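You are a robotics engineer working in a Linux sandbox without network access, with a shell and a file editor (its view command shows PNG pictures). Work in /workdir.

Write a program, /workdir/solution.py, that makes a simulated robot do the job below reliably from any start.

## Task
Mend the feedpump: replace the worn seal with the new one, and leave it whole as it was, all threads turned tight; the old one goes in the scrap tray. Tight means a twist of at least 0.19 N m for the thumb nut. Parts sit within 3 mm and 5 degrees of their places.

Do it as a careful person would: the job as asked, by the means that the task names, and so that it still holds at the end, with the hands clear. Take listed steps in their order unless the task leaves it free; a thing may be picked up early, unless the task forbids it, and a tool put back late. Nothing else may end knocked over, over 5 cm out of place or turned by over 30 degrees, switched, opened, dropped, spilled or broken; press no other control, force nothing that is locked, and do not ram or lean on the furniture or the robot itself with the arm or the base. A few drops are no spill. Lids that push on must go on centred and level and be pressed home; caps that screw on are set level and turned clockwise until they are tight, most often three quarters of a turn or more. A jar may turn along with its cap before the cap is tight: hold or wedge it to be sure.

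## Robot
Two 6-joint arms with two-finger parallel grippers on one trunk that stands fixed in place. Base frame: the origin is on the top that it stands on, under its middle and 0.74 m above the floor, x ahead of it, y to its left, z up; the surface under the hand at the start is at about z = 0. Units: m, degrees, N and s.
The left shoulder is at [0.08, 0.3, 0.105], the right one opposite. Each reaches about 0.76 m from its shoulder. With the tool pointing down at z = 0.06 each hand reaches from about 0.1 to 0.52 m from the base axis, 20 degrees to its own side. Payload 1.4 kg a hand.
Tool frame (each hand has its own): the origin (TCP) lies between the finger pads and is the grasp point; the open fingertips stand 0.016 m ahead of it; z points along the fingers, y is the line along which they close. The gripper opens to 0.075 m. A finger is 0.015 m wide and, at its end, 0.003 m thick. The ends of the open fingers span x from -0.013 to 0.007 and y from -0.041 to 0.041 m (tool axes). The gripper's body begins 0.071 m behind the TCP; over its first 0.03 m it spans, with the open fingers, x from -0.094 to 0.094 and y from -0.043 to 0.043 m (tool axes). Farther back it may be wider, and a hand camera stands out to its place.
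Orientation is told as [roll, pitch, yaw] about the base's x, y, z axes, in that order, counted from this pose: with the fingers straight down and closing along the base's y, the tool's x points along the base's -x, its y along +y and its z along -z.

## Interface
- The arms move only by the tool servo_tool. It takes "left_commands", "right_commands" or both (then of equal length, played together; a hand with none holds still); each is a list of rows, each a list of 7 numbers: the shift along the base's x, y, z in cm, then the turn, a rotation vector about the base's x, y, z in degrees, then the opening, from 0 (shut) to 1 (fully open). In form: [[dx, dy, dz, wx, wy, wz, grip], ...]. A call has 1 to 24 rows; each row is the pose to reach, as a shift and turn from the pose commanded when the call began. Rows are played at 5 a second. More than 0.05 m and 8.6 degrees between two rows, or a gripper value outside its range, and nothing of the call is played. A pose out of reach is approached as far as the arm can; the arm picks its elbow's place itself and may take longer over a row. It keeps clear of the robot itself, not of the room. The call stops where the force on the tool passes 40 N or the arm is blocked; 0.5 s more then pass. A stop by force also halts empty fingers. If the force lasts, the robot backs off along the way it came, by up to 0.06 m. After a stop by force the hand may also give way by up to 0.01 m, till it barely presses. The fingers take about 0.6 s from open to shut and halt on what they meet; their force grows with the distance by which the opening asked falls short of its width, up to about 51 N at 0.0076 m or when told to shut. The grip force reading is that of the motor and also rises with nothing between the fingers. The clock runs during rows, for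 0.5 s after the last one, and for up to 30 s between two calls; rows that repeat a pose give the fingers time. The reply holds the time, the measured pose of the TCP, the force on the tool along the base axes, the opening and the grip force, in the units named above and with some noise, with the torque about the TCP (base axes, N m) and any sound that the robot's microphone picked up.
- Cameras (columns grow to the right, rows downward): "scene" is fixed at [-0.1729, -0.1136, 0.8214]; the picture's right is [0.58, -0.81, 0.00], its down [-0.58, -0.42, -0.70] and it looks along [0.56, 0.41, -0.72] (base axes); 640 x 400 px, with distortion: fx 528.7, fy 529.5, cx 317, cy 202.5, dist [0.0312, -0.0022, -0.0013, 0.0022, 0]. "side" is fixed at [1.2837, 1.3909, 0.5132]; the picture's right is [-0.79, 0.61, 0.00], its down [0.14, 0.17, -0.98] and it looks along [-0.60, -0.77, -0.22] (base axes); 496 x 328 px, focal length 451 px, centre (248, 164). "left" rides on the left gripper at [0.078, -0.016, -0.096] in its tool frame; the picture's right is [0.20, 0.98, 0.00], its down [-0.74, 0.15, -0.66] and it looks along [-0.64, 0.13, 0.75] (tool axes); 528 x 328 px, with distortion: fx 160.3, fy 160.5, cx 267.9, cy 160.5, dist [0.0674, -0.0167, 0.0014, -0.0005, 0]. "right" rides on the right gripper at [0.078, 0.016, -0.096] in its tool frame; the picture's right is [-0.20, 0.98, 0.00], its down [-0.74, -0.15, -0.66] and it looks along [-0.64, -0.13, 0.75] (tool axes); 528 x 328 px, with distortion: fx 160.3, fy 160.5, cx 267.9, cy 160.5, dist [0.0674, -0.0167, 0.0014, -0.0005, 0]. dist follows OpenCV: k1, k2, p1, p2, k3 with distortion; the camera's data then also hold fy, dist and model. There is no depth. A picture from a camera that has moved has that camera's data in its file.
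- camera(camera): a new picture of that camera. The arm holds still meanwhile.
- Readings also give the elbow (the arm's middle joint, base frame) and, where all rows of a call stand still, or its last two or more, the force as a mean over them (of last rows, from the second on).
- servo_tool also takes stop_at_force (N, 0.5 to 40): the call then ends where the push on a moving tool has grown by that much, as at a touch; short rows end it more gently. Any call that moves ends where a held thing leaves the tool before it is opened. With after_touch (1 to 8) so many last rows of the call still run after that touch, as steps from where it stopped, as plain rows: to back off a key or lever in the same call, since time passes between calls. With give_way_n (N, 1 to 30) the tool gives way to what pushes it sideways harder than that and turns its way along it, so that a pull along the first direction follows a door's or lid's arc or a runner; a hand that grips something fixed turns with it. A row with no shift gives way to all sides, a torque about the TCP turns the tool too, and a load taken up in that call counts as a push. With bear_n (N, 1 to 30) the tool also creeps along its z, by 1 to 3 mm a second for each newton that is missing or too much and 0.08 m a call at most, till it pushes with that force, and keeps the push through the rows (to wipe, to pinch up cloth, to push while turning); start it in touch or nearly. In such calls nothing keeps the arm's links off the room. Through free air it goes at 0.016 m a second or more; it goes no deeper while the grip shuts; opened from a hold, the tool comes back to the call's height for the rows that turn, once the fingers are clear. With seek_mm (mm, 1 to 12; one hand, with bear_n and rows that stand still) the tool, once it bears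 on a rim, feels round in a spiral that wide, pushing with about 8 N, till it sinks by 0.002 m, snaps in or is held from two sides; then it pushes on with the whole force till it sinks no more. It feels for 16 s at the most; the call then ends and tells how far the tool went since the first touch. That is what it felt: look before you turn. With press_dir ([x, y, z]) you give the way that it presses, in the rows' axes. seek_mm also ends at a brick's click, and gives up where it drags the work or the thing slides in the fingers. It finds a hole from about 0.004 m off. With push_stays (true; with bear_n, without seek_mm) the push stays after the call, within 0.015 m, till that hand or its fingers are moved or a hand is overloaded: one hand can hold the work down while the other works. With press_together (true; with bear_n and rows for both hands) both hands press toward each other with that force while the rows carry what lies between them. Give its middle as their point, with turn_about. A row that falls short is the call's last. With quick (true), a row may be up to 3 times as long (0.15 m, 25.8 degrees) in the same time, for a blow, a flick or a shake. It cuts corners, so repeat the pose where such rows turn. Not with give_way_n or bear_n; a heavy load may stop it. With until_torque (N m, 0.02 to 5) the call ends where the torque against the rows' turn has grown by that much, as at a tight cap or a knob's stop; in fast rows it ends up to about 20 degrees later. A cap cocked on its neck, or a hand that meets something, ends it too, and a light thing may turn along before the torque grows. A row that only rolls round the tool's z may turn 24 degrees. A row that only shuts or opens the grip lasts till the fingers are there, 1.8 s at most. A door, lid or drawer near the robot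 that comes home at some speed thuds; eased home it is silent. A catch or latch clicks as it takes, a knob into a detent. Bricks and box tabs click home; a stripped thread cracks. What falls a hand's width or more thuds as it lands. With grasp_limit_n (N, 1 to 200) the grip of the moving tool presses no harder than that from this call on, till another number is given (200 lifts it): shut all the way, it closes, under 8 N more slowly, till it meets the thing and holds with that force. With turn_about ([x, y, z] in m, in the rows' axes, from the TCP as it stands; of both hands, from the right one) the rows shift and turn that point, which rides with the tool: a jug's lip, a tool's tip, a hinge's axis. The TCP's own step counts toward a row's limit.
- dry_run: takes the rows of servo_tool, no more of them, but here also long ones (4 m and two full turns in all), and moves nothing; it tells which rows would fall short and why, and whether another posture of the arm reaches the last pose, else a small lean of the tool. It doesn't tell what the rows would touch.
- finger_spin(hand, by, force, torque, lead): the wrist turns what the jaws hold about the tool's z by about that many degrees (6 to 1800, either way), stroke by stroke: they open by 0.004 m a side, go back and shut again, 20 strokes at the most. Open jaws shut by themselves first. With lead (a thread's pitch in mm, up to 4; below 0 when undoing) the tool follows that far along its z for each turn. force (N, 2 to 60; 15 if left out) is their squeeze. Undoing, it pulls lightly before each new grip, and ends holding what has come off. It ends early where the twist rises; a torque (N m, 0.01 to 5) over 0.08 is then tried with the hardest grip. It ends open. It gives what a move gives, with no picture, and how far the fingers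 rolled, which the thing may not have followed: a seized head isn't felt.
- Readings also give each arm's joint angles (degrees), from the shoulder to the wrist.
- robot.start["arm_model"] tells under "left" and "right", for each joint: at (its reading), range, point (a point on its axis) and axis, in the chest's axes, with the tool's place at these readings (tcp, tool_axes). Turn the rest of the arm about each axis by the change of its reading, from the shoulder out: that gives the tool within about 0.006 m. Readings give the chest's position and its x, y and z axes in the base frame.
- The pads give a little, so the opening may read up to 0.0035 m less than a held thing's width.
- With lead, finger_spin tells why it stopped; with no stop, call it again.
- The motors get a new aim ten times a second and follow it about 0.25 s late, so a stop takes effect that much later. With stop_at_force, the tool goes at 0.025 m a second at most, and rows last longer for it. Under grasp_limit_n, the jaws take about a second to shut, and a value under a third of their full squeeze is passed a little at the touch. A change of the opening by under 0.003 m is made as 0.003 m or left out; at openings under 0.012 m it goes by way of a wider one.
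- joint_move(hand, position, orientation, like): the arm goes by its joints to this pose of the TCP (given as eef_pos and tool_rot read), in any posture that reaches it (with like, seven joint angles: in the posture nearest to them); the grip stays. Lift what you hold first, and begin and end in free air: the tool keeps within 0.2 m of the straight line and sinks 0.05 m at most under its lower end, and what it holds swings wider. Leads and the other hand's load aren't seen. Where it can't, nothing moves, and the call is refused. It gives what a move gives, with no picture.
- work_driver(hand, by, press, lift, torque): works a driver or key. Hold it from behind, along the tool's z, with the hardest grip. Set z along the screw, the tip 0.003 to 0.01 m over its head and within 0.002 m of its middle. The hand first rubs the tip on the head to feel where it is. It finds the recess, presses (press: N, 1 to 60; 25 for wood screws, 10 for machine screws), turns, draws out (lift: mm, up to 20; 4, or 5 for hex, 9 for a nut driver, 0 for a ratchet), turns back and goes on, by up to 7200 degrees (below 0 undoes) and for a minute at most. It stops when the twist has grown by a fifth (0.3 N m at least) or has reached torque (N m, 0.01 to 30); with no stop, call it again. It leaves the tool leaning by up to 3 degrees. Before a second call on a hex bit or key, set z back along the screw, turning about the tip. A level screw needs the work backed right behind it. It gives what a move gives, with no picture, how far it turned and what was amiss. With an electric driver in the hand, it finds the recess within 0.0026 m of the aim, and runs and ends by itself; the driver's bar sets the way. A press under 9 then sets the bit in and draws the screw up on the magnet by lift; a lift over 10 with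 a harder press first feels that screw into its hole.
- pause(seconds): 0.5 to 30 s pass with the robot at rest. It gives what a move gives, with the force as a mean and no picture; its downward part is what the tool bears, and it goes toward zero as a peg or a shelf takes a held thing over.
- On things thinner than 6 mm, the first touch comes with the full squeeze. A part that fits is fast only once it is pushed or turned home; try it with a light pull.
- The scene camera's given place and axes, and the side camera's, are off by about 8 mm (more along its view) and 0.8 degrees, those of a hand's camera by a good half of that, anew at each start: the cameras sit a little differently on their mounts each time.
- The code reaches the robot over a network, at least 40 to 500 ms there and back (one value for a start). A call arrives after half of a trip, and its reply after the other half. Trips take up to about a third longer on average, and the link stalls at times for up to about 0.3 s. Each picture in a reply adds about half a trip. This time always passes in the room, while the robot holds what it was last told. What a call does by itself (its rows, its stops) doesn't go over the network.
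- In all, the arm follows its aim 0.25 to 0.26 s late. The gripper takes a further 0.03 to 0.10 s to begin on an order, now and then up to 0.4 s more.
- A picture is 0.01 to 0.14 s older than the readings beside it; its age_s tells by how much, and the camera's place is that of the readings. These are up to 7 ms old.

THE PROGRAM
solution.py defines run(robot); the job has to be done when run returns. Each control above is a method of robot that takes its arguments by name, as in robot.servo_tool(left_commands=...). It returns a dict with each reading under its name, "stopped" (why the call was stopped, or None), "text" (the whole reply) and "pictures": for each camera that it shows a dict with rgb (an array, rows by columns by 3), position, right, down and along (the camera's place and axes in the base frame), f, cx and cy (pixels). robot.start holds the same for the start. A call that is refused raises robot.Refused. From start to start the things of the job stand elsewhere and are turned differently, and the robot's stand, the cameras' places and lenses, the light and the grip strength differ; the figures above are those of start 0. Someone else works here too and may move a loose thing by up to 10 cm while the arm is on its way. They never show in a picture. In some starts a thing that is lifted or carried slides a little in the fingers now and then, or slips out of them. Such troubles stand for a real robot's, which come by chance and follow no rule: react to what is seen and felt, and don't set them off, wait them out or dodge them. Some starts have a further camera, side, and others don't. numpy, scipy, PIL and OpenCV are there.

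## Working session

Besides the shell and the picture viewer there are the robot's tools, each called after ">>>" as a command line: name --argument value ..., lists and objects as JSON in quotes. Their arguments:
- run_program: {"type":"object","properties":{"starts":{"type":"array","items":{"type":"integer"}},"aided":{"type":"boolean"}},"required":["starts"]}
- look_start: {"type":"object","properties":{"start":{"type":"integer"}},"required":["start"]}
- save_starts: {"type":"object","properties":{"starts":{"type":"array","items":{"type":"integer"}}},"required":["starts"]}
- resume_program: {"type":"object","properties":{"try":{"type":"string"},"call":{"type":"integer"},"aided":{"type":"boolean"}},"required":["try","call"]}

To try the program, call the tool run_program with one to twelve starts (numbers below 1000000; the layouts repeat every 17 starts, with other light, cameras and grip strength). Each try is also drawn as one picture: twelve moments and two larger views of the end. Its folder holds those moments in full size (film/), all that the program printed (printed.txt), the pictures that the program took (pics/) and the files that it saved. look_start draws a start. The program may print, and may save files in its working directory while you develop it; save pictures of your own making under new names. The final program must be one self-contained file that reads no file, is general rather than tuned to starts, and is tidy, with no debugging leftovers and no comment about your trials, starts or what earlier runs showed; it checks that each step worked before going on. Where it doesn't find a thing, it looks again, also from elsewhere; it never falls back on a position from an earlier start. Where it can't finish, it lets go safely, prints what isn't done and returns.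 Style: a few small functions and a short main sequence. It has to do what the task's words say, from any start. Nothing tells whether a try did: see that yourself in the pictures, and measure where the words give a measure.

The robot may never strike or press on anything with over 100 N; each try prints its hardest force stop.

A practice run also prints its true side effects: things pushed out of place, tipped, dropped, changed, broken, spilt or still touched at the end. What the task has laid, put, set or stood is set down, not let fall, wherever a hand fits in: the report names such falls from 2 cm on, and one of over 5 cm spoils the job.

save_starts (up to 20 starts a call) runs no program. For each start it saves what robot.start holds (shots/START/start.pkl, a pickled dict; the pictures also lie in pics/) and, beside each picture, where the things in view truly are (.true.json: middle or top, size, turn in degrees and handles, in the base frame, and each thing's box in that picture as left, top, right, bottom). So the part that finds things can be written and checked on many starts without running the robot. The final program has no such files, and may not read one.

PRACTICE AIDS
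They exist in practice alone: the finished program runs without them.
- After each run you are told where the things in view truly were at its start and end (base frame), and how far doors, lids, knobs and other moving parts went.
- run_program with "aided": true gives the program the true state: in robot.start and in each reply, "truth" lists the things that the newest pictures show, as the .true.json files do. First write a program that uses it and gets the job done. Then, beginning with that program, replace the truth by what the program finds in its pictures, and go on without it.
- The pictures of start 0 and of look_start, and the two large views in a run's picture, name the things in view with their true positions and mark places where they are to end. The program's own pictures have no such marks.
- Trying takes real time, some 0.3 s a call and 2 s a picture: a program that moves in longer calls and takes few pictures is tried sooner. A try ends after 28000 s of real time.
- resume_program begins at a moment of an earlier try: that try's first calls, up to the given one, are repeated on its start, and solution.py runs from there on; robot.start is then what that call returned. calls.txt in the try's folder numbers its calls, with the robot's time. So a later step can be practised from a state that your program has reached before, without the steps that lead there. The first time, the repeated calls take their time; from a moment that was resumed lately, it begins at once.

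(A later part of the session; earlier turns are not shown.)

```bash
cd /workdir && cat p9_dev.py; cat tmp/x3.py; cat tmp/L.sh tmp/S.sh; ls | head -40; ls -d 03[45]_*
```

```text
# ======== dev harness
import pickle, os, sys, time, traceback, json
np.set_printoptions(precision=1, suppress=True, linewidth=220)
TXT=open('log.txt','w'); LOG=[]; CUR={}; print(os.getcwd(),file=TXT)
def log(*a): print(*a,file=TXT,flush=True)
def where():
    f=sys._getframe(2); names=[]
    while f:
        n=f.f_code.co_name
        if n in("attempt","run"): break
        if n not in('wrapped','play','call','<lambda>','<genexpr>','take','fit','put_aside'): names.append(n)
        f=f.f_back
    return '/'.join(names[::-1])
def rel(T):
    j=CUR['job']; P=j.pump.at if j.pump.at is not None else np.eye(4); T=inv(P)@T
    return '%s%s'%(T[:3,3],Rotation.from_matrix(T[:3,:3]).as_euler('xyz',degrees=True))
class Rec:
    def __init__(s,robot): s.robot=robot; s.start=robot.start; s.Refused=robot.Refused; s.n=0; s.truth={}; s.t=0
    def __getattr__(s,name):
        def call(**k):
            w=where()
            try: r=getattr(s.robot,name)(**k)
            except s.Refused as e: log('REFUSED',w,e); raise
            s.n+=1; j=CUR['job']; a=j.arm
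            if name=='camera':
                LOG.append((s.n,w,r))
                tr={}
                for t in r.get('truth',[]) if not isinstance(r.get('truth'),dict) else r['truth'].get('things',[]):
                    if 'centre' in t: tr.setdefault(t['name'],[]).append(np.r_[1000*np.array(t['centre']),t['yaw'],t.get('tilt',0)])
                CUR.setdefault('seen',{}).update(tr); CUR['now']=tr
                if 'wash block' in tr: CUR['P']=pose((*tr['wash block'][0][:2],0),Z*tr['wash block'][0][3])
                ch=[]
                for n,v in tr.items():
                    v=np.array(sorted(v,key=lambda u:u[0]))
                    if n not in s.truth or s.truth[n].shape!=v.shape or np.abs(s.truth[n]-v).max()>0.9:
                        P=CUR.get('P',np.eye(4)); y=np.degrees(np.arctan2(P[1,0],P[0,0]))
                        ch.append('%s %s'%(n,' '.join(str(np.r_[carry(inv(P),u[:3]),(u[3]-y+180)%360-180,u[4]] if n!='wash block' else u) for u in v))); s.truth[n]=v
                log(s.n,'PIC',w,('| TRUTH '+'; '.join(ch)) if ch else '')
            elif a is not None:
                h=a.hand; a.note(r); s.t=r['t']
                extra=[l for l in r['text'].split('\n') if l and not l.startswith(('t:','left_','right_','chest','taken','stops so far')) and 'joints allow' not in l]
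                log(s.n,'t%.0f'%r['t'],w,rel(a.tool@DOWN),'F',np.array(r[h+'_contact_force']).round().astype(int),'w%.1f g%.0f'%(a.width,r[h+'_finger_force']),r['stopped'] or '',extra or '')
            return r
        return call
class Pk(pickle.Pickler):
    def persistent_id(s,o):
        if isinstance(o,Rec): return 'robot'
        if isinstance(o,type) and globals().get(o.__name__) is o and o.__name__ not in('Rotation',): return o.__name__
class Un(pickle.Unpickler):
    def persistent_load(s,k): return CUR['robot'] if k=='robot' else globals()[k]
def spy(owner,name,text):
    f=getattr(owner,name) if owner else globals()[name]
    def wrapped(*a,**k):
        r=f(*a,**k)
        try: log('     .',name,text(a,r))
        except Exception as e: log('     .',name,'?',e)
        return r
    setattr(owner,name,wrapped) if owner else globals().__setitem__(name,wrapped)
_fit=fit
def fit(view,solids,T,ways):
    r=_fit(view,solids,T,ways); CUR.setdefault('shares',[]).append(round(r[1],2)); CUR['last']=(view,solids,r[0]); return r
def shares(): return CUR.pop('shares',[])[-6:]
spy(Bench,'fit_pump',lambda a,r:'%.2f %s'%(r[1],shares() and difference(inv(r[0])@a[0].arm.tool,inv(a[2])@a[0].arm.tool)))
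spy(Job,'bring',lambda a,r:'%s %s'%(shares(),inv(a[0].grip)[:3,3]))
spy(Bench,'check',lambda a,r:'%s %s %s %s'%(a[1].name,r,shares(),rel(a[1].at)))
spy(Bench,'hunt',lambda a,r:'%s %s'%(a[1].name,rel(a[1].at)))
spy(Bench,'rank',lambda a,r:'%d leads %s'%(len(r),' '.join('%s t%.0f %.2f;'%((inv(a[0].pump.at)@T)[:3,3].round(),tilt(T),s) for T,s in sorted(r,key=lambda o:-o[1])[:2])))
spy(Bench,'righting',lambda a,r:r and '%s comf %.1f rest tilt %.0f'%(rel(a[1].at@r[0]@DOWN),a[0].comfort(a[1],a[1].at,r[0],r[1],30),tilt(r[2])))
spy(Bench,'spot_pump',lambda a,r:'%s %s'%(a[0].pump.at[:2,3],shares()))
spy(Bench,'measure_pump',lambda a,r:'%s %d views, offsets %s'%(a[0].pump.at[:2,3],len(r),a[0].arm.offsets))
spy(Job,'topple',lambda a,r:'')
spy(Job,'drag_clear',lambda a,r:'')
spy(Bench,'free_spot',lambda a,r:rel(r))
spy(Arm,'find_mount',lambda a,r:'%.2f %s'%(r,a[0].mount[:3,3]))
spy(Arm,'settle',lambda a,r:'lead %s miss %s'%(a[0].lead,difference(a[0].tool,a[1])))
spy(Arm,'touch_down',lambda a,r:'%.1f'%r)
spy(Job,'hold',lambda a,r:'%s part in tool %s'%(a[1].name,inv(a[0].grip)[:3,3]))
spy(Job,'align',lambda a,r:'%s %s in tool %s at %s'%(a[1].name,shares(),inv(a[0].grip)[:3,3],rel(a[0].arm.tool@inv(a[0].grip))))
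spy(Job,'stands_proud',lambda a,r:'%s %s %s'%(r,shares(),rel(CUR['last'][2])))
_play,_hold=Arm.play,Job.hold
def play(s,way,openings=None,**o):
    j=CUR['job']; d=CUR.get('drop')
    if d and j.held and s.opening==0 and not openings:
        k=next((k for k,a in enumerate(way) if norm(s.pose_at(a)[:3,3]-d[1])>d[0]),None)
        if k is not None:
            CUR['drop']=None; CUR['dropped']=CUR.get('dropped',0)+1; rest=(way+way[-1:]*2)[k:k+3]; log('INJECT',j.held.name,'%.0f'%d[0],rel(s.pose_at(way[k])@inv(j.grip)))
            _play(s,way[:k]+rest,[0]*k+[j.held.width+3]*3); _play(s,[s.aim]*2,[0,0])
            s.sent,s.aim,s.lead,s.empty_lead=s.read,s.angles,np.zeros(6),np.zeros(6)
            raise Setback('the held thing left the tool (injected)')
    return _play(s,way,openings,**o)
def hold(j,part,at,**k):
    _hold(j,part,at,**k)
    if CUR['cfg'].get('drops'):
        rng=CUR.setdefault('rng',np.random.default_rng(int(abs(j.arm.offsets[1])*1e4))); CUR['drop']=None
        p=CUR['cfg']['drops']*CUR['cfg'].get('weights',{}).get(part.name,1)
        if rng.random()<p and CUR.get('dropped',0)<CUR['cfg'].get('most',4) and 'put_right' not in where():
            CUR['next_drop']=rng.uniform(35,100)
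    if CUR.get('next_drop'): CUR['drop']=(CUR.pop('next_drop'),j.arm.tool[:3,3])
Arm.play,Job.hold=play,hold
_print=print
def print(*a,**k):
    _print(*a,**k)
    if 'file' not in k: _print('PRINT',*a,file=TXT,flush=True)
_attempt=attempt
def attempt(job,name,step):
    k=CUR['k']=CUR.get('k',-1)+1
    if k<CUR['first']: return True
    if k>CUR['stop']: raise SystemError('stop')
    log('==== step',k,name,'call',job.robot.n,'cpu %.0f'%time.process_time())
    with open('state%d.pkl'%k,'wb') as f: Pk(f).dump((job,job.robot.n,k))
    if k==7 and CUR['cfg'].get('rehearse'):
        rng=np.random.default_rng(int(abs(job.arm.offsets[1])*1e4))
        for part in (job.nuts[rng.integers(2)],job.head):
            if part not in job.things: continue
            true=part.at; a=rng.uniform(0,6.3); n0=job.robot.n
            try: job.hunt(part,pose((85*np.cos(a),85*np.sin(a),0))@true); log('REHEARSE',part.name,difference(part.at,true),job.robot.n-n0)
            except Setback as e: log('REHEARSE',e)
            part.at=true
    return _attempt(job,name,step)
_Job,_run=Job,run
def run(robot):
    rec=CUR['robot']=Rec(robot); cfg=json.load(open('/workdir/dev.json')); CUR['first'],CUR['stop'],CUR['cfg']=0,cfg.get('stop',99),cfg
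    if cfg.get('state'):
        job,rec.n,CUR['first']=Un(open(cfg['state'],'rb')).load()
    else: job=_Job(rec)
    CUR['job']=job; init=_Job.__init__
    _Job.__init__=lambda s,r:(s.__dict__.update(job.__dict__),CUR.__setitem__('job',s),None)[-1]
    try:
        if cfg.get('code'): exec(open(cfg['code']).read(),globals(),dict(job=job))
        else: _run(rec)
    except Exception as e:
        log(traceback.format_exc()); _print('EXC',repr(e))
        with open('state_end.pkl','wb') as f: Pk(f).dump((CUR['job'],rec.n,CUR.get('k',0)))
        try: CUR['job'].arm.look(); rec.camera(camera='scene')
        except Exception as e: pass
    log('END call',rec.n,'t',rec.t,'cpu %.0f'%time.process_time())
    pickle.dump([(n,w,{k:v for k,v in r.items() if k!='text'}) for n,w,r in LOG],open('pics.pkl','wb'))
def experiment(j):
    cfg=CUR['cfg']; _attempt(j,'begin',j.begin); arm=j.arm; rng=np.random.default_rng(int(abs(arm.offsets[1])*1e4)); n=0
    def truth(part):
        c=[np.r_[carry(j.pump.at@inv(CUR['P']),u[:3]),u[3:]] for u in CUR['now'].get(part.name,[])]
        return min(c,key=lambda u:norm(u[:2]-part.at[:2,3])) if c else None
    for part in (*j.nuts,j.bar,j.head,j.collar):
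        if not any(cfg['cycles'].get(p.name) for p in (*j.nuts,j.bar,j.head,j.collar) if p in j.fitted): return
        if not _attempt(j,'aside',partial(j.put_aside,part)): return
        for cycle in range(cfg['cycles'].get(part.name,0)):
            if j.robot.n>cfg.get('calls',450): return
            n+=1; n0=j.robot.n; kind='AB'[rng.integers(2)]; d=rng.uniform(35,95); armed=[True]
            log('==== cycle',n,part.name,kind,'%.0f'%d,'call',n0)
            with open('cycle%d.pkl'%n,'wb') as f: Pk(f).dump((j,j.robot.n,0))
            def step():
                if armed:
                    armed.pop()
                    if kind=='A': CUR['next_drop']=d
                    j.take(part)
                    seat=j.best_turn(part,j.pump.at@part.seat,j.grip,part.post-part.seat[2,3])[0]
                    j.travel(arm.leaned(raised(seat,part.post+12-seat[2,3])@j.grip))
                    CUR['drop']=(d,(seat@j.grip)[:3,3])
                    j.set_down(part,j.free_spot(part))
                    CUR['drop']=None; return
                CUR['drop']=None; CUR.pop('next_drop',None)
                j.take(part); j.set_down(part,j.free_spot(part))
            ok=_attempt(j,'cycle',step)
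            if ok:
                j.look(); t=truth(part)
                ok=t is not None and norm(t[:2]-part.at[:2,3])<12 and (t[4]<8 or t[4]>172 and part not in (*j.nuts,j.head))
            log('RESULT',n,part.name,'ok' if ok else 'FAIL','calls',n0,j.robot.n,'yaw %.0f'%((truth(part)[3]-np.degrees(np.arctan2(part.at[1,0],part.at[0,0]))+180)%360-180) if ok else '')
            if not ok:
                with open('fail%d.pkl'%n,'wb') as f: Pk(f).dump((j,j.robot.n,0))
                if j.held or part not in j.things or part.at is not None and part.at[2,3]>60: return
                j.remove(part)
                if part.at is not None: j.obstacles.append(part)
                break
experiment(job)
# usage: L.sh run fromcall tocall [cut]
awk -v a=$2 -v b=$3 '{ if ($1 ~ /^[0-9]+$/) n=$1; if (n>=a && n<=b) print }' /workdir/runs/$1/log.txt | sed 's/approach\///; s/settle\/ease/settle/; s/look\/look//; s/; the commanded pose is now the measured one//; s/   */ /g' | grep -vE "${5:-zzzz}" | cut -c1-${4:-170}
# summary of a batch: S.sh 019
for d in /workdir/runs/$1_start*; do echo "-- $(basename $d) $(tail -1 $d/log.txt)"; awk '{ if ($1 ~ /^[0-9]+$/) n=$1; if ($1=="====") k=$3; if (k>0 && ($1=="INJECT" || $2=="righting" || $1=="PRINT" || $2=="hunt" || $0 ~ /check .* False/ || $0 ~ /out of reach, app/ || $0 ~ /REFUSED/) && $0 !~ /Not done|whole again|injected/) print k, n, $0 }' $d/log.txt | sed 's/   */ /g' | cut -c1-${2:-130} | uniq -f2 | head -${3:-8}; done
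build.sh
dev.json
mont.py
old
p1_shapes.py
p2_view.py
p3_things.py
p4_arm.py
p5_job.py
p9_dev.py
pics
runs
shots
solution.py
start0
tmpls: cannot access '03[45]_*': No such file or directory
```

```bash
cd /workdir/tmp && for s in 36 38 39 42 44 47; do echo "-- $s"; awk '{ if ($1 ~ /^[0-9]+$/) n=$1; if ($1=="====" && $2=="cycle" || $1=="RESULT" || $1=="PRINT" || $2=="righting" || $2=="hunt" || $2=="topple" || $2=="drag_clear") print n, $0 }' ../runs/035_start$s/log.txt | sed 's/   */ /g' | grep -v injected | cut -c1-150 | head -40; done
```

```text
-- 36
19 . hunt scrap tray [198.9 -1.6 0. ][ 0. 0. 178.3]
19 . hunt new seal [-120.4 -89.1 0. ][ 0. 0. 134.2]
135 ==== cycle 1 clamp bar A 93 call 135
157 . hunt clamp bar [101.4 -96.1 0. ][ 0. 0. -0.1]
172 RESULT 1 clamp bar ok calls 135 172 yaw -1
172 ==== cycle 2 clamp bar B 36 call 172
212 . hunt clamp bar [ -0.4 -131.2 0. ][ 0. 0. -68.3]
212 . righting None
226 . hunt clamp bar [ 11.9 -124.8 0. ][ 0. 0. -68.7]
226 . drag_clear 
226 . righting None
240 . hunt clamp bar [ 20.5 -123.3 0. ][ 0. 0. -68.4]
240 . drag_clear 
240 . righting None
254 . hunt clamp bar [ 33.7 -121.6 0. ][ 0. 0. -68.1]
254 . drag_clear 
254 . righting None
268 . hunt clamp bar [ 20.9 -129.6 0. ][ 0. 0. -70.2]
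268 . drag_clear 
268 . righting None
282 . hunt clamp bar [ 34. -123.9 0. ][ 0. 0. -69.7]
282 . drag_clear 
282 . righting None
296 . hunt clamp bar [ 19.5 -130.9 0. ][ 0. 0. -69.7]
296 . drag_clear 
296 PRINT cycle: the fingers find no way to the clamp bar
298 . righting None
313 . hunt clamp bar [ 32.6 -125.4 0. ][ 0. 0. -70.]
313 . drag_clear 
313 . righting None
327 . hunt clamp bar [ 15.5 -135.1 0. ][ 0. 0. -70.4]
327 . drag_clear 
327 . righting None
341 . hunt clamp bar [ 30.2 -123.9 0. ][ 0. 0. -71.2]
341 . drag_clear 
341 . righting None
355 . hunt clamp bar [ 16.6 -132.3 0. ][ 0. 0. -71.]
355 . drag_clear 
355 . righting None
369 . hunt clamp bar [ 30.8 -124.3 0. ][ 0. 0. -72.]
-- 38
19 . hunt scrap tray [203.6 1.9 0. ][ 0. 0. -179.7]
19 . hunt new seal [-132.2 91.4 0. ][ 0. 0. 122.8]
134 ==== cycle 1 clamp bar B 61 call 134
159 . hunt clamp bar [ 34.1 -19.1 105.4][18.2 0.6 -0.2]
159 . righting [ 61.1 -20.5 122.7][ 0. 0. -0.2] comf -0.0 rest tilt 1
183 . hunt clamp bar [102.2 -99.4 0. ][0. 0. 1.5]
199 RESULT 1 clamp bar ok calls 134 199 yaw -0
199 ==== cycle 2 clamp bar B 56 call 199
243 . hunt clamp bar [ 98.4 -86. 0. ][ 0. 0. -170.5]
259 RESULT 2 clamp bar ok calls 199 259 yaw -1
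278 ==== cycle 3 pump head B 62 call 278
303 . hunt pump head [ 0. 0.1 62.2][0. 0. 0.]
327 . hunt pump head [-141.7 -122.3 0. ][0. 0. 0.1]
346 RESULT 3 pump head ok calls 278 346 yaw -1
346 ==== cycle 4 pump head B 94 call 346
391 . hunt pump head [-74.8 212.4 37.7][-59.3 89.6 71.6]
391 . righting None
394 PRINT cycle: something is in the hand's way
395 PRINT cycle: stopped in row 9 (left hand): the force on the tool passed its limit at 50 N (the readings are from after the stop); the commanded po
397 . righting None
422 . hunt pump head [-114.3 208.8 38.6][-105.7 89.8 -36.3]
422 . topple 
422 . righting [-108.4 217.8 78.9][ 0. -38. 83.7] comf -3.1 rest tilt 68
428 . righting None
458 . hunt pump head [-78.4 221.3 38.7][136. 89.9 -63.3]
458 . topple 
458 . righting None
500 . hunt pump head [ 86.2 188.1 36.6][ 44.1 90. 140.5]
500 . topple 
500 . righting [ 84.5 202.6 77.9][ -0. -20. 95.5] comf -0.8 rest tilt 50
503 PRINT cycle: something is in the hand's way
505 . righting [ 84.5 202.6 77.9][ -0. -20. 95.5] comf -0.9 rest tilt 50
526 . hunt pump head [116.4 223.9 39.9][-131.3 89.2 39. ]
526 . righting None
601 . hunt pump head [179.8 -14.1 42.9][-120.5 89.8 148.9]
601 . topple 
601 . righting [179.6 -39.6 75.2][ -0. -20. 88.9] comf -0.2 rest tilt 28
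609 PRINT cycle: the fingers missed the pump head
632 . hunt pump head [122.2 7.5 0. ][ 0. 0. 91.2]
632 . righting [118.6 34.5 33.5][ 0. 0. 91.2] comf -6.4 rest tilt 0
-- 39
19 . hunt scrap tray [199.2 0.3 0. ][ 0. 0. 178.5]
19 . hunt new seal [-106.1 38.1 0. ][ 0. 0. 158.]
134 ==== cycle 1 clamp bar B 84 call 134
168 . hunt clamp bar [ 1. -34.6 96.8][-9.3 -0.8 -0.1]
168 . righting None
193 . hunt clamp bar [ -5.4 -35.3 99.9][29. -2.3 -1.5]
193 . topple 
193 . righting [ 21.4 -38.1 118.3][ 0. 0. 178.5] comf -0.9 rest tilt 3
201 PRINT cycle: the fingers missed the clamp bar
230 . hunt clamp bar [ 122.2 -143.6 13.3][-90.1 0.1 152.1]
230 . righting None
231 PRINT cycle: the hand finds no clear way
233 . righting None
234 PRINT cycle: the hand finds no clear way
236 . righting None
237 PRINT cycle: the hand finds no clear way
239 . righting None
240 PRINT cycle: the hand finds no clear way
240 RESULT 1 clamp bar FAIL calls 134 240 
260 ==== cycle 2 pump head B 63 call 260
283 PRINT cycle: something is in the hand's way
290 PRINT cycle: something is in the hand's way
298 PRINT cycle: something is in the hand's way
325 . hunt pump head [ -71.3 -125.8 42.4][-179.8 -0. -178.9]
325 . righting [ -61.4 -125.7 35.7][ 0. -38. -178.9] comf -0.3 rest tilt 82
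343 PRINT cycle: the pump head would not stand there
368 . hunt pump head [-224.2 -53. 39.3][ 9.7 89.7 129.5]
368 . righting [-231.8 -40.7 71.8][ 0. -20. 114.5] comf -0.1 rest tilt 50
384 . hunt pump head [-217.9 -108.5 40.1][ 97.2 89.6 159.4]
384 . righting [-202.7 -82.9 71.3][ 0. -38. -125.6] comf -0.4 rest tilt 10
405 PRINT cycle: the pump head would not stand there
405 RESULT 2 pump head FAIL calls 260 405 
-- 42
19 . hunt scrap tray [204.2 2.4 0. ][ 0. 0. -179.8]
19 . hunt new seal [ -51.8 -113. 0. ][ 0. 0. 138.9]
131 ==== cycle 1 clamp bar A 62 call 131
155 . hunt clamp bar [-184.4 19.7 0. ][0. 0. 0.4]
175 RESULT 1 clamp bar ok calls 131 175 yaw 1
175 ==== cycle 2 clamp bar B 64 call 175
213 . hunt clamp bar [-101.3 120.4 0. ][ 0. 0. -174.7]
213 . righting [-74.4 122.9 17.9][ 0. 0. -174.7] comf -0.3 rest tilt 0
234 . hunt clamp bar [-182. 18.6 0. ][ 0. 0. 59.9]
253 RESULT 2 clamp bar ok calls 175 253 yaw 1
271 ==== cycle 3 pump head B 90 call 271
309 . hunt pump head [-211.7 -23. 38.4][150.4 89.8 150. ]
309 . righting [-186.1 -23.2 70.7][ 0. -20. 180.] comf -0.3 rest tilt 28
327 PRINT cycle: the pump head would not stand there
350 . hunt pump head [-238.1 -57.1 45.5][-179.7 -0. -96.8]
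350 . righting [-235.9 -40.1 29.8][ 0. -38. 83.2] comf -0.0 rest tilt 100
367 PRINT cycle: the pump head would not stand there
370 PRINT cycle: something is in the hand's way
373 PRINT cycle: something is in the hand's way
375 PRINT cycle: something is in the hand's way
375 RESULT 3 pump head FAIL calls 271 375 
-- 44
18 . hunt scrap tray [202.6 2.5 0. ][ 0. 0. -179.8]
18 . hunt new seal [ 23.7 -77.2 0. ][ 0. 0. 136.8]
134 ==== cycle 1 clamp bar B 41 call 134
159 . hunt clamp bar [ -0. -0.8 102.5][0. 0. 0.]
179 . hunt clamp bar [-142. -98.5 0. ][0. 0. 0.7]
195 RESULT 1 clamp bar ok calls 134 195 yaw 1
195 ==== cycle 2 clamp bar B 79 call 195
238 . hunt clamp bar [ 31.8 -80.8 0. ][ 0. 0. 110.6]
238 . righting [ 43.2 -111.2 18.7][ 0. -20. 110.6] comf -0.2 rest tilt 0
259 . hunt clamp bar [-185.6 23.4 0. ][ 0. 0. 59.9]
281 RESULT 2 clamp bar ok calls 195 281 yaw 1
299 ==== cycle 3 pump head B 65 call 299
326 PRINT cycle: the pump head would not stand there
336 PRINT cycle: the pump head would not stand there
346 PRINT cycle: the pump head would not stand there
356 PRINT cycle: the pump head would not stand there
357 PRINT cycle: there is no room for the pump head
357 RESULT 3 pump head FAIL calls 299 357 
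-- 47
19 . hunt scrap tray [199.5 -0.4 0. ][ 0. 0. 179.2]
19 . hunt new seal [-39. 66. 0.][ 0. 0. 147.7]
134 ==== cycle 1 clamp bar A 78 call 134
157 . hunt clamp bar [ 103. -111.3 0. ][ 0. 0. -6.9]
173 RESULT 1 clamp bar ok calls 134 173 yaw -1
173 ==== cycle 2 clamp bar B 55 call 173
207 . hunt clamp bar [ 18.2 -159. 0. ][ 0. 0. 49.2]
223 RESULT 2 clamp bar ok calls 173 223 yaw -1
242 ==== cycle 3 pump head B 77 call 242
268 PRINT cycle: the pump head would not stand there
289 . hunt pump head [-220.8 18. 0. ][ 0. 0. -0.9]
307 RESULT 3 pump head ok calls 242 307 yaw -1
307 ==== cycle 4 pump head B 62 call 307
330 PRINT cycle: stopped in row 4 (left hand): the arm was blocked; the commanded pose is now the measured one
350 . hunt pump head [-224.6 22.3 0. ][0. 0. 2.6]
369 RESULT 4 pump head ok calls 307 369 yaw -1
369 ==== cycle 5 pump head B 56 call 369
397 . hunt pump head [ 3.1 9.1 121.3][ 0.8 7.3 -6.2]
397 . righting [ 37.7 5.1 143.2][ 0. 20. -6.2] comf -0.0 rest tilt 7
420 . hunt pump head [-197.9 22.4 0. ][ 0. 0. 30.1]
443 RESULT 5 pump head ok calls 369 443 yaw -1
```

```bash
cd /workdir/tmp && sh L.sh 035_start44 299 357 190 "settle lead|fit_pump"; echo; sh L.sh 035_start47 242 270 190 "fit_pump"
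```

```text
299 t1104 set_down/let_go/rise/move [-188. 19.9 63.5][ 0.4 -19.9 -180. ] F [-1 -1 -2] w52.8 g0 
==== cycle 3 pump head B 65 call 299
300 t1105 step/pick_up/travel/go [-190.1 20.2 78.3][ 0.4 -20. -180. ] F [-4 -2 -2] w52.8 g0 
301 t1106 step/pick_up/travel/go/move [-191.6 20.8 75.3][ 0.1 -20.3 -179.9] F [-1 -2 0] w52.8 g0 
302 t1109 step/pick_up/settle [-190.8 21.7 73.1][ -0.2 -20.2 -179.9] F [-1 0 0] w52.8 g0 
303 PIC step/pick_up/look_at/ | TRUTH pump head [-219.9 26.2 20. 0. 0. ]
 . check pump head True [0.65, 0.65, 0.65, 0.64, 0.64, 0.65] [-220.3 21.1 1.8][0. 0. 0.7]
304 t1116 step/pick_up/touch_down/ease [-187.7 20.5 19. ][ -0. -20.3 -179.1] F [-1 0 2] w52.8 g0 
 . touch_down -0.1
305 PIC step/pick_up/ 
 . check pump head True [0.68, 0.68, 0.67, 0.67, 0.67, 0.66] [-219.3 21.2 1.8][0. 0. 0.5]
306 t1120 step/pick_up/ease [-186.1 19.3 19.3][ 0.2 -20. -179.3] F [-1 -1 0] w52.8 g0 
307 t1121 step/pick_up/hold/hold/shut [-186.1 19.8 19.4][ 0.1 -20. -179.3] F [-1 0 0] w39.9 g51 
 . hold pump head part in tool [-25.1 -0. 27.9]
308 t1122 step/lift/move [-176.5 14.7 24.7][ 1.3 -17.4 -179.5] F [-3 -1 -5] w39.9 g51 
309 t1125 step/lift/settle [-173.3 14.9 25.5][ 1.3 -16.5 -179.7] F [ 1 0 -4] w39.9 g50 
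310 t1128 step/lift/settle [-182.8 19.4 33.5][ 0.6 -18.9 -179.2] F [ 0 0 -5] w39.9 g51 
311 t1131 step/lift/settle [-187.5 21.1 38.9][ 0. -20. -179.5] F [ 2 1 -5] w39.9 g51 
312 t1134 step/travel/go/move [-185.2 19.5 126.5][ 0.1 -19.9 -179.4] F [-1 -1 -5] w39.9 g52 
313 t1140 step/travel/go [ 31.9 1.9 161.2][ -1.3 -21. -179.6] F [ 2 1 -2] w39.9 g51 
 . free_spot [-220. 20. 0.][0. 0. 0.]
INJECT pump head 65 [ -8.4 3.3 139.8][-0. -0. 0.]
314 t1142 step/set_down/bring/travel/go [ 14. 5.2 171.5][ -1.4 -21.4 -179.4] F [-6 -1 -2] w43.1 g2 
315 t1144 step/set_down/bring/travel/go [ 15.2 1.2 169.7][ 0.4 -20.6 179.9] F [-2 0 0] w39.7 g51 
PRINT cycle: the held thing left the tool (injected)
316 t1145 recover/get_clear/lift/move [ 14.6 2. 174.4][ 0.6 -20.1 179.7] F [-5 -1 -6] w39.7 g51 
317 t1148 recover/get_clear/lift/settle [ 14.8 3.4 175.6][ 0.8 -19.4 179.3] F [-3 0 -7] w39.7 g51 
318 t1151 recover/get_clear/lift/settle [ 15.4 2.6 180.4][ -0.2 -20.5 -179.9] F [-1 0 -4] w39.7 g51 
 . free_spot [-220. 20. 0.][0. 0. 0.]
319 t1157 recover/get_clear/set_down/bring/travel/go [-188.1 24.3 93.6][ -0.7 -21.1 -178.5] F [-2 -1 -5] w39.7 g51 
320 t1159 recover/get_clear/set_down/bring/travel/go/move [-193.9 25.8 65.5][ -1.1 -22. -178.3] F [ 0 0 -3] w39.7 g50 
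321 PIC recover/get_clear/set_down/bring/ | TRUTH pump head [-200.8 32.5 32. 0. 9. ]
 . bring [0.26, 0.42, 0.43, 0.25, 0.2] [-18.3 -1.7 41. ]
322 t1162 recover/get_clear/set_down/settle [-195.6 25.1 60.1][ -1.1 -21.8 -178.9] F [ 1 0 -4] w39.7 g51 
323 t1165 recover/get_clear/set_down/settle [-194.3 22.9 60. ][ -0.8 -21.8 -179.7] F [ 0 -1 -4] w39.7 g51 
324 t1168 recover/get_clear/set_down/settle [-191. 21. 59.9][ -0.3 -21. -179.9] F [ 1 1 -3] w39.7 g51 
325 t1170 recover/get_clear/set_down/settle [-188.7 20.4 59.7][ -0.1 -21. -180. ] F [ 2 0 -1] w39.7 g51 
326 t1175 recover/get_clear/set_down/touch_down/ease [-183. 20.5 50.4][ 0.2 -23.2 -178.1] F [-1 0 8] w39.7 g51 
 . touch_down 19.6
PRINT cycle: the pump head would not stand there
327 t1177 recover/get_clear/lift/move [-168.4 14.8 58.7][ 1.9 -19.6 -178.9] F [-3 0 -5] w39.7 g51 
328 t1180 recover/get_clear/lift/settle [-168.7 17.1 59.4][ 1.3 -19.3 -178.7] F [ 0 0 -5] w39.7 g51 
329 t1182 recover/get_clear/lift/settle [-180.7 19.6 64.7][ 0.7 -22.3 -178.3] F [ 0 1 -5] w39.7 g51 
330 t1185 recover/get_clear/lift/settle [-182.3 19.7 69. ][ 0.4 -23. -178.3] F [ 1 0 -5] w39.7 g51 
 . free_spot [-140. -180. 0.][0. 0. 0.]
331 t1187 recover/get_clear/set_down/bring/travel/go/move [-183. 20.1 84. ][ 0.4 -22.9 -178.2] F [-1 0 -6] w39.7 g50 
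332 t1192 recover/get_clear/set_down/bring/travel/go [-105.9 -171. 72.9][ -0.3 -22.1 -176.7] F [ 2 2 -3] w39.7 g50 
333 PIC recover/get_clear/set_down/bring/ | TRUTH pump head [-120.9 -169. 39. 3. 2. ]
 . bring [0.39, 0.41, 0.42, 0.38, 0.39] [-18.3 -1.7 41. ]
334 t1196 recover/get_clear/set_down/settle [-105. -171.8 74.1][ -0.6 -22.6 -176.9] F [ 0 0 -6] w39.7 g51 
335 t1198 recover/get_clear/set_down/settle [-108.1 -179.4 72. ][ 0.9 -23.1 -177.6] F [ 0 0 -5] w39.7 g51 
336 t1203 recover/get_clear/set_down/touch_down/ease [-110.3 -180. 51.5][ 1.2 -25.5 -178. ] F [-4 -5 11] w39.7 g51 
 . touch_down 20.8
PRINT cycle: the pump head would not stand there
337 t1205 recover/get_clear/lift/move [-105.2 -179.1 60.8][ 0.9 -23.8 -177.8] F [ 0 0 -6] w39.7 g51 
338 t1208 recover/get_clear/lift/settle [-107.8 -179.2 67.5][ 1.1 -24.7 -178.1] F [ 0 0 -4] w39.7 g51 
339 t1211 recover/get_clear/lift/settle [-108.1 -180.2 70.2][ 1.3 -25.2 -177.9] F [ 0 -1 -5] w39.7 g51 
 . free_spot [-240. -180. 0.][0. 0. 0.]
340 t1213 recover/get_clear/set_down/bring/travel/go/move [-112.1 -180.5 88.1][ 1.3 -25.2 -177.9] F [ 0 0 -6] w39.7 g50 
341 t1216 recover/get_clear/set_down/bring/travel/go [-210. -185.2 84. ][ 1.1 -24. -178. ] F [-2 -3 -6] w39.7 g51 
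342 t1216 recover/get_clear/set_down/bring/travel/go/move [-212.4 -184.9 80.3][ 1.1 -24.4 -178. ] F [ 0 2 -4] w39.7 g51 
343 PIC recover/get_clear/set_down/bring/ | TRUTH pump head [-228.4 -181.7 46. 2. 1. ]
 . bring [0.55, 0.54, 0.4, 0.44, 0.38] [-19.2 -2.6 35.9]
344 t1220 recover/get_clear/set_down/settle [-210.8 -181.5 71. ][ 1.1 -23.3 -177.9] F [ 0 0 -5] w39.7 g50 
345 t1222 recover/get_clear/set_down/settle [-208.5 -180.2 69. ][ 1. -22.8 -177.6] F [ 0 0 -5] w39.7 g51 
346 t1228 recover/get_clear/set_down/touch_down/ease [-216.7 -180.1 52.8][ 2. -25. -177.4] F [-1 0 6] w39.7 g51 
 . touch_down 26.2
PRINT cycle: the pump head would not stand there
347 t1230 recover/get_clear/lift/move [-212.1 -179.2 62.6][ 1.9 -23.7 -177.4] F [ 0 1 -6] w39.7 g50 
348 t1232 recover/get_clear/lift/settle [-214.1 -180.6 67.9][ 1.9 -24.2 -177.5] F [ 1 0 -5] w39.7 g51 
349 t1235 recover/get_clear/lift/settle [-216.8 -179.8 74.2][ 1.9 -25.1 -177.3] F [ 0 0 -5] w39.7 g50 
 . free_spot [ 20. -200. 0.][ 0. 0. -30.]
350 t1238 recover/get_clear/set_down/bring/travel/go/move [-215. -179.5 78.1][ 1.9 -24.6 -177.3] F [ 0 -1 -8] w39.7 g50 
351 t1243 recover/get_clear/set_down/bring/travel/go [ 16.8 -218.3 85.1][ 1.2 -21. 156.3] F [ 2 2 -3] w39.7 g51 
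352 t1244 recover/get_clear/set_down/bring/travel/go [ 41.2 -212.1 74.3][ 1.5 -21. 152.9] F [ 2 2 -4] w39.7 g50 
353 PIC recover/get_clear/set_down/bring/ | TRUTH support ring [ 0. 0. 66. 0. 0.]; seal collar [ 0. 0. 85. 0. 0.]; pump head [ 27.6 -212.8 41. -27. 4. ]; worn seal [ 0. 0. 75. 0. 0.]
 . bring [0.29, 0.31, 0.29, 0.25, 0.29] [-19.2 -2.6 35.9]
354 t1248 recover/get_clear/set_down/settle [ 45.2 -210.5 72. ][ 0.5 -21.1 153.2] F [ 0 0 -4] w39.7 g51 
355 t1251 recover/get_clear/set_down/settle [ 46.1 -214.8 65.9][ 2. -21.1 152.7] F [ 1 0 -5] w39.7 g51 
356 t1255 recover/get_clear/set_down/touch_down/ease [ 45.2 -215.1 50. ][ 3.3 -22.6 152.3] F [-4 -4 25] w39.7 g51 
 . touch_down 23.4
PRINT cycle: the pump head would not stand there
357 t1258 recover/get_clear/lift/move [ 47.4 -214.2 65.3][ 2.8 -22.3 152.5] F [ 2 -1 -6] w39.7 g51 
PRINT cycle: there is no room for the pump head
RESULT 3 pump head FAIL calls 299 357 
END call 357 t 1257.5 cpu 458

242 t829 set_down/let_go/rise/move [-107.3 -119.8 67.3][ 0.2 -20.1 179.7] F [ 0 0 -1] w52.8 g0 
==== cycle 3 pump head B 77 call 242
243 t830 step/pick_up/travel/go [-109.8 -119.5 79.5][ -0.1 -19.9 179.9] F [ 0 0 -1] w52.8 g0 
244 t831 step/pick_up/travel/go/move [-112.5 -117.9 77.1][ -0.5 -20.7 -180. ] F [0 0 2] w52.8 g0 
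245 t834 step/pick_up/settle [-110.6 -118.7 71.3][ -0.1 -19.8 179.7] F [0 0 0] w52.8 g0 
 . settle lead [ 0.1 0. -0.1 -0. 0.2 -0. ] miss [-0.7 -0.1 -1.1 -0.2 0.1 -0.1]
246 PIC step/pick_up/look_at/ | TRUTH pump head [-145. -119.5 20. 0. 0. ]
 . check pump head True [0.63, 0.63, 0.63, 0.63, 0.63, 0.63] [-143. -118.3 -0.3][0. 0. 0.5]
247 t840 step/pick_up/touch_down/ease [-112.5 -116.3 17.3][ -0.2 -20.7 -179.8] F [-2 0 2] w52.8 g0 
248 t841 step/pick_up/touch_down/ease [-112.5 -116.3 17.3][ -0.2 -20.7 -179.8] F [-1 0 3] w52.8 g0 
 . touch_down 0.3
249 PIC step/pick_up/ 
 . check pump head True [0.67, 0.65, 0.67, 0.67, 0.69, 0.61] [-141.4 -117.5 -0.2][0. 0. 0.3]
250 t845 step/pick_up/ease [-111.4 -116.8 17.4][ -0.1 -20.6 -179.5] F [1 0 0] w52.8 g0 
251 t846 step/pick_up/hold/hold/shut [-111.2 -117.6 17.4][ 0.2 -20.5 -179.7] F [2 0 0] w39.6 g53 
 . hold pump head part in tool [-22.1 -0. 27. ]
252 t848 step/lift/move [ -99.1 -124.9 24.1][ 2.4 -17.2 179.7] F [ 1 0 -7] w39.6 g53 
253 t850 step/lift/settle [-101.1 -122. 30.3][ 1.4 -17.7 179.8] F [ 0 0 -4] w39.6 g53 
254 t853 step/lift/settle [-109.5 -118.2 35.9][ 0.6 -20.1 -179.8] F [-1 -1 -5] w39.6 g53 
 . settle lead [ 0. -1. -0.9 -1.7 0.7 -0.1] miss [-1.7 -0.7 -1.5 -0.1 0.5 0. ]
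255 t858 step/travel/go/move [-111.8 -117.2 142.8][ 0.5 -20.4 -179.7] F [ 0 0 -7] w39.6 g53 
256 t863 step/travel/go [ 31.4 3.4 167.2][ -1.8 -19.9 -179.6] F [ 1 0 -5] w39.6 g53 
257 t864 step/travel/go/move [ 31.3 5. 161.2][ -1.9 -20. -179.6] F [ 2 -1 -3] w39.6 g53 
 . free_spot [-140. -120. 0.][0. 0. 0.]
INJECT pump head 77 [ -0. -0. 143.][-0. -0. 0.]
258 t866 step/set_down/bring/travel/go/move [ 27.8 9.1 169.8][ -3.2 -21.2 -179. ] F [ 0 0 -2] w43.2 g0 
259 t868 step/set_down/bring/travel/go/move [ 27.5 8.6 170.9][ -3.2 -21.3 -179.1] F [-1 0 0] w40.8 g53 
PRINT cycle: the held thing left the tool (injected)
260 t869 recover/get_clear/lift/move [ 28.2 4.1 180. ][ -2. -21. -179.5] F [-2 2 -6] w40.8 g50 
 . free_spot [-140. -120. 0.][0. 0. 0.]
261 t875 recover/get_clear/set_down/bring/travel/go [-104.9 -123.3 123.4][ 1.3 -18.3 -179.9] F [ 3 1 -2] w39.6 g46 
262 t877 recover/get_clear/set_down/bring/travel/go/move [-106.2 -122.7 64. ][ 0.3 -20.2 -179.8] F [-2 -2 4] w39.6 g46 
263 PIC recover/get_clear/set_down/bring/ | TRUTH pump head [-130.1 -124.5 32. -1. 18. ]
 . bring [0.38, 0.38, 0.31, 0.35, 0.35] [-22.1 -0. 27. ]
264 t880 recover/get_clear/set_down/settle [-105.9 -123.3 63.3][ 0.2 -20.6 -179.9] F [-1 -1 2] w39.6 g46 
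265 t883 recover/get_clear/set_down/settle [-113.9 -120.1 61.6][ 0.1 -21.7 -179.7] F [-2 0 6] w39.6 g46 
266 t886 recover/get_clear/set_down/settle [-112.5 -120.1 59.8][ -0.1 -21.7 180. ] F [-4 -2 5] w39.6 g46 
267 t888 recover/get_clear/set_down/settle [-111.5 -119.3 58.8][ -0. -21. -180.] F [-2 -2 8] w39.6 g47 
 . settle lead [-0.1 2.7 1.4 -1.7 -1.8 -0. ] miss [ 1.7 0.7 2.2 0.3 -0.4 -0. ]
268 t893 recover/get_clear/set_down/touch_down/ease [-108.4 -121. 38.5][ -0.6 -21.3 180. ] F [-10 -6 34] w40.0 g53 
 . touch_down 20.9
PRINT cycle: the pump head would not stand there
269 t895 recover/get_clear/lift/move [-107.6 -119.9 45.6][ -0.8 -21. -180. ] F [-1 0 -1] w40.0 g53 
270 t898 recover/get_clear/lift/settle [-108.3 -119.8 46.9][ -0.9 -20.1 -179.8] F [ 0 -1 1] w39.6 g53 
```

```bash
cd /workdir/tmp && sh L.sh 035_start42 309 375 170 "settle lead|fit_pump|rank|lookouts"
```

```text
 . hunt pump head [-211.7 -23. 38.4][150.4 89.8 150. ]
 . righting [-186.1 -23.2 70.7][ 0. -20. 180.] comf -0.3 rest tilt 28
310 t1144 recover/retrieve/put_right/travel/go/move [-170.8 20.9 90.2][ 0.4 0.3 60.9] F [ 0 1 -2] w51.8 g0 
311 t1148 recover/retrieve/put_right/travel/go [-184.6 -20.1 125.4][ 0.1 -18.8 178.9] F [3 1 2] w51.8 g0 
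312 t1151 recover/retrieve/put_right/settle [-187.2 -23.3 127.5][ 0.1 -19.8 179.9] F [ 0 0 -1] w51.8 g0 
313 t1154 recover/retrieve/put_right/settle [-185. -23.3 131.9][ 0.1 -19.9 179.8] F [0 0 0] w51.8 g0 
314 PIC recover/retrieve/put_right/look_at/ 
 . check pump head True [0.26, 0.23, 0.2, 0.25, 0.24, 0.24] [-207.8 -21.5 38.3][150.4 89.8 150.2]
315 t1161 recover/retrieve/put_right/touch_down/ease [-182.7 -20.2 64.6][ -0.1 -19.8 -179.8] F [ 0 0 -1] w51.8 g0 
316 t1162 recover/retrieve/put_right/touch_down/ease [-183.1 -20.7 64.6][ -0.2 -19.8 -179.8] F [ 1 1 -1] w51.8 g0 
 . touch_down -6.0
317 t1164 recover/retrieve/put_right/hold/hold/shut [-181.5 -21.6 64.3][ -0. -19.6 -179.7] F [2 1 0] w39.7 g52 
 . hold pump head part in tool [-16. -0. 33.3]
318 t1166 recover/retrieve/put_right/lift/move [-174.7 -24.1 74.8][ 0.7 -17.7 179.9] F [-3 -1 -6] w39.7 g52 
319 t1169 recover/retrieve/put_right/lift/settle [-174.8 -23.7 73.6][ 0.6 -17.3 -179.8] F [ 0 0 -4] w39.7 g53 
320 t1172 recover/retrieve/put_right/lift/settle [-180.2 -22.5 78. ][ 0.6 -18.7 179.8] F [ 0 -1 -6] w39.7 g52 
321 t1175 recover/retrieve/put_right/lift/settle [-181.9 -20.8 85.3][ -0.2 -19.6 -179.6] F [ 0 1 -4] w39.7 g52 
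 . free_spot [-140. -200. 18.3][ 0. 28.2 -90. ]
322 t1184 recover/retrieve/put_right/set_down/bring/travel/go/move [-180.3 -21.5 117.5][ -0.2 -19.6 -179.6] F [-5 -2 -8] w39.7 g52 
323 t1188 recover/retrieve/put_right/set_down/bring/travel/go [-146.9 -177. 92.2][ 4.8 36.5 94.3] F [ 0 0 -4] w39.7 g51 
324 PIC recover/retrieve/put_right/set_down/bring/ | TRUTH pump head [-156.3 -201.5 62. 95. 138. ]; thumb nut [ 35.4 -144.2 7. -90. 0. ] [-221.3 -27.6 7. -172. 0. ]
 . bring [0.3, 0.34, 0.36, 0.38, 0.39] [-16. -0. 33.3]
325 t1192 recover/retrieve/put_right/set_down/settle [-145.1 -179.7 86.9][ 3. 37.7 93.1] F [ 0 0 -4] w39.7 g52 
326 t1195 recover/retrieve/put_right/set_down/settle [-140.8 -188.5 95.2][ 0.8 41.8 90.7] F [-1 0 -4] w39.7 g52 
327 t1200 recover/retrieve/put_right/set_down/touch_down/ease [-140.5 -192.8 69.4][-0.4 46. 87.6] F [ 1 -2 1] w39.7 g52 
 . touch_down 15.6
PRINT cycle: the pump head would not stand there
328 t1202 recover/get_clear/lift/move [-138.7 -193. 79.2][-2.3 46.7 86.2] F [-1 0 -6] w39.4 g52 
329 t1205 recover/get_clear/lift/settle [-139.4 -193.2 84.4][-1.5 46.4 86.9] F [ 1 0 -5] w39.4 g51 
330 t1208 recover/get_clear/lift/settle [-140.6 -192.9 90.4][-0.1 45.9 87.7] F [ 1 0 -4] w39.4 g51 
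 . free_spot [-240. -80. 18.3][ 0. 28.2 90. ]
331 t1225 recover/get_clear/set_down/bring/travel/go/move [-132.7 -193.4 233.8][ 37. 40.8 114.4] F [-1 1 -6] w39.4 g52 
332 t1230 recover/get_clear/set_down/bring/travel/go [-158.7 -112.1 159.6][ -11.8 -1.2 -148.8] F [ 1 0 -4] w39.4 g52 
333 t1233 recover/get_clear/set_down/bring/travel/go [-229.3 -102.5 224. ][ -21.9 36.5 -104.1] F [-3 -5 -6] w39.4 g52 
334 t1237 recover/get_clear/set_down/bring/travel/go/move [-231.8 -105.2 80.7][ 1.8 34.8 -89.4] F [-4 -4 -4] w39.4 g52 
335 PIC recover/get_clear/set_down/bring/ | TRUTH pump head [-236.2 -89.1 52. -89. 139. ]
 . bring [0.45, 0.31, 0.3, 0.29, 0.32] [-17.8 -1.3 38.3]
336 t1241 recover/get_clear/set_down/settle [-231.8 -104.4 76.4][ 2.6 34.2 -89. ] F [-1 -1 -5] w39.4 g52 
337 t1244 recover/get_clear/set_down/settle [-238.9 -89.9 89.5][ 0.2 42. -90.2] F [-3 -4 -5] w39.4 g52 
338 t1247 recover/get_clear/set_down/settle [-240. -92.1 88.5][ 0.8 42.2 -89.2] F [-1 1 -5] w39.4 g52 
339 t1250 recover/get_clear/set_down/settle [-241.4 -90.7 92.7][ -0.3 42.6 -90.2] F [ 2 1 -5] w39.4 g52 
340 t1255 recover/get_clear/set_down/touch_down/ease [-243.8 -96. 67.6][ 0.3 49.6 -92.6] F [-1 0 -2] w39.4 g52 
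 . touch_down 10.6
341 t1257 recover/get_clear/set_down/let_go/open [-244.1 -96.3 66.6][ 0.5 49.3 -92.3] F [0 1 0] w52.5 g0 
342 t1259 recover/get_clear/set_down/let_go/rise/move [-244.4 -95.7 109.7][ -4.7 49.7 -96.1] F [ 0 -2 -1] w52.5 g0 
343 t1260 recover/get_clear/open [-245.1 -94.9 109. ][ -4.3 49.6 -95.6] F [1 3 1] w68.5 g0 
344 t1264 recover/get_clear/back_off/ease [-245.3 -94.3 135. ][ -10.5 49.9 -100.2] F [3 5 0] w68.5 g0 
 . hunt pump head [-238.1 -57.1 45.5][-179.7 -0. -96.8]
 . righting [-235.9 -40.1 29.8][ 0. -38. 83.2] comf -0.0 rest tilt 100
351 t1333 recover/retrieve/put_right/travel/go/move [-242.2 -79.4 83.2][ 3.5 -0.3 76.1] F [-1 0 -1] w52.5 g0 
352 t1335 recover/retrieve/put_right/travel/go [-234.6 -39.8 95.6][ 1.4 -37.8 82.4] F [-1 -2 -1] w52.5 g0 
353 t1338 recover/retrieve/put_right/settle [-235.7 -40.4 89.4][ 0.7 -38.3 82.3] F [-2 0 -1] w52.5 g0 
354 PIC recover/retrieve/put_right/look_at/ 
 . check pump head True [0.25, 0.22, 0.27, 0.26, 0.21, 0.11] [-230.6 -49.2 52.1][-179.7 -0. -104.1]
355 t1346 recover/retrieve/put_right/touch_down/ease [-225.3 -32.9 33.7][ 0.4 -37.8 75.8] F [-2 -1 0] w52.5 g0 
 . touch_down -2.7
356 t1347 recover/retrieve/put_right/hold/hold/shut [-225.8 -32.9 33.7][ 0.6 -37.8 75.7] F [0 1 0] w40.0 g52 
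 . hold pump head part in tool [ 2. 0. -25.]
357 t1348 recover/retrieve/put_right/lift/move [-222. -33.8 44.2][ -1. -37.7 76.8] F [-4 -4 -7] w40.0 g52 
358 t1351 recover/retrieve/put_right/lift/settle [-223.4 -36.4 39.9][ -1.1 -36.7 76.9] F [ 2 2 -3] w40.0 g52 
359 t1354 recover/retrieve/put_right/lift/settle [-224.4 -33.1 51.3][ -0.4 -37.7 76.4] F [ 1 0 -4] w40.0 g52 
 . free_spot [ 0. -200. 45.1][-180. -80. -60.]
360 t1360 recover/retrieve/put_right/set_down/bring/travel/go/move [-224.8 -33.9 59.7][ -0.1 -37.7 76.3] F [-3 -2 -5] w40.0 g51 
361 t1366 recover/retrieve/put_right/set_down/bring/travel/go [ -41.3 -162.1 87.8][ -2.6 19.8 117.3] F [ 3 2 -4] w40.0 g52 
362 t1368 recover/retrieve/put_right/set_down/bring/travel/go [ 7. -202. 104.2][ 15.2 29.5 131.9] F [ 3 1 -5] w40.0 g52 
363 t1370 recover/retrieve/put_right/set_down/bring/travel/go/move [ 5.7 -204.9 57.4][ 2. 36.8 123.2] F [-2 -2 -4] w40.0 g52 
364 PIC recover/retrieve/put_right/set_down/bring/ | TRUTH pump head [ 1.4 -215. 70. -55. 118. ]; thumb nut [ 35.4 -144.2 7. -90. 0. ] [-215. -24. 7. -174. 0.]
 . bring [0.51, 0.29, 0.35, 0.29, 0.28] [ 8.7 0.1 -29.7]
365 t1374 recover/retrieve/put_right/set_down/settle [ 2.7 -202.8 52.5][ 1.7 36.2 123.3] F [ 0 0 -4] w40.0 g52 
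366 t1377 recover/retrieve/put_right/set_down/settle [ 6.4 -212.4 64.8][ 0.2 41.7 120. ] F [-2 0 -4] w40.0 g52 
367 t1382 recover/retrieve/put_right/set_down/touch_down/ease [ 3.2 -215.5 59.1][ -0.9 54.2 117.8] F [ 5 0 19] w40.0 g51 
 . touch_down 38.9
PRINT cycle: the pump head would not stand there
368 t1384 recover/get_clear/lift/move [ 7.5 -216.9 63.8][ 11.1 50.8 128.1] F [ 2 1 -6] w40.0 g52 ['left hand out of reach, approached as far as the arm can: row 8 (row 8:
369 t1386 recover/get_clear/lift/settle [ 5.6 -215.7 62.9][ 12.5 50.5 128.6] F [-1 0 -4] w40.0 g52 ['left hand out of reach, approached as far as the arm can: row 1 (row 
370 t1386 recover/get_clear/lift/settle [ 4.5 -215.5 63.4][ 13.8 50.4 129.1] F [ 2 0 -4] w40.0 g51 ['left hand out of reach, approached as far as the arm can: row 1 (row 
PRINT cycle: something is in the hand's way
371 t1387 recover/get_clear/lift/move [ 0.8 -212. 53.6][ 14.3 48.3 129.8] F [-3 2 4] w40.0 g52 
372 t1390 recover/get_clear/lift/settle [ 0.9 -211.6 54.1][ 13.4 48.9 129.1] F [-1 0 3] w40.0 g52 
373 t1393 recover/get_clear/lift/settle [ 6.5 -213.3 66. ][ 19. 46.7 134.2] F [ 0 1 -4] w40.0 g52 
PRINT cycle: something is in the hand's way
374 t1394 recover/get_clear/lift/move [ 2.6 -208.8 50.3][ 15.9 45.9 132.4] F [-4 -1 1] w40.0 g52 
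375 t1398 recover/get_clear/lift/settle [ 1.7 -207.8 49.9][ 14.1 46.2 130.9] F [ 2 -1 -1] w40.0 g52 
PRINT cycle: something is in the hand's way
RESULT 3 pump head FAIL calls 271 375 
END call 375 t 1397.5 cpu 502
```

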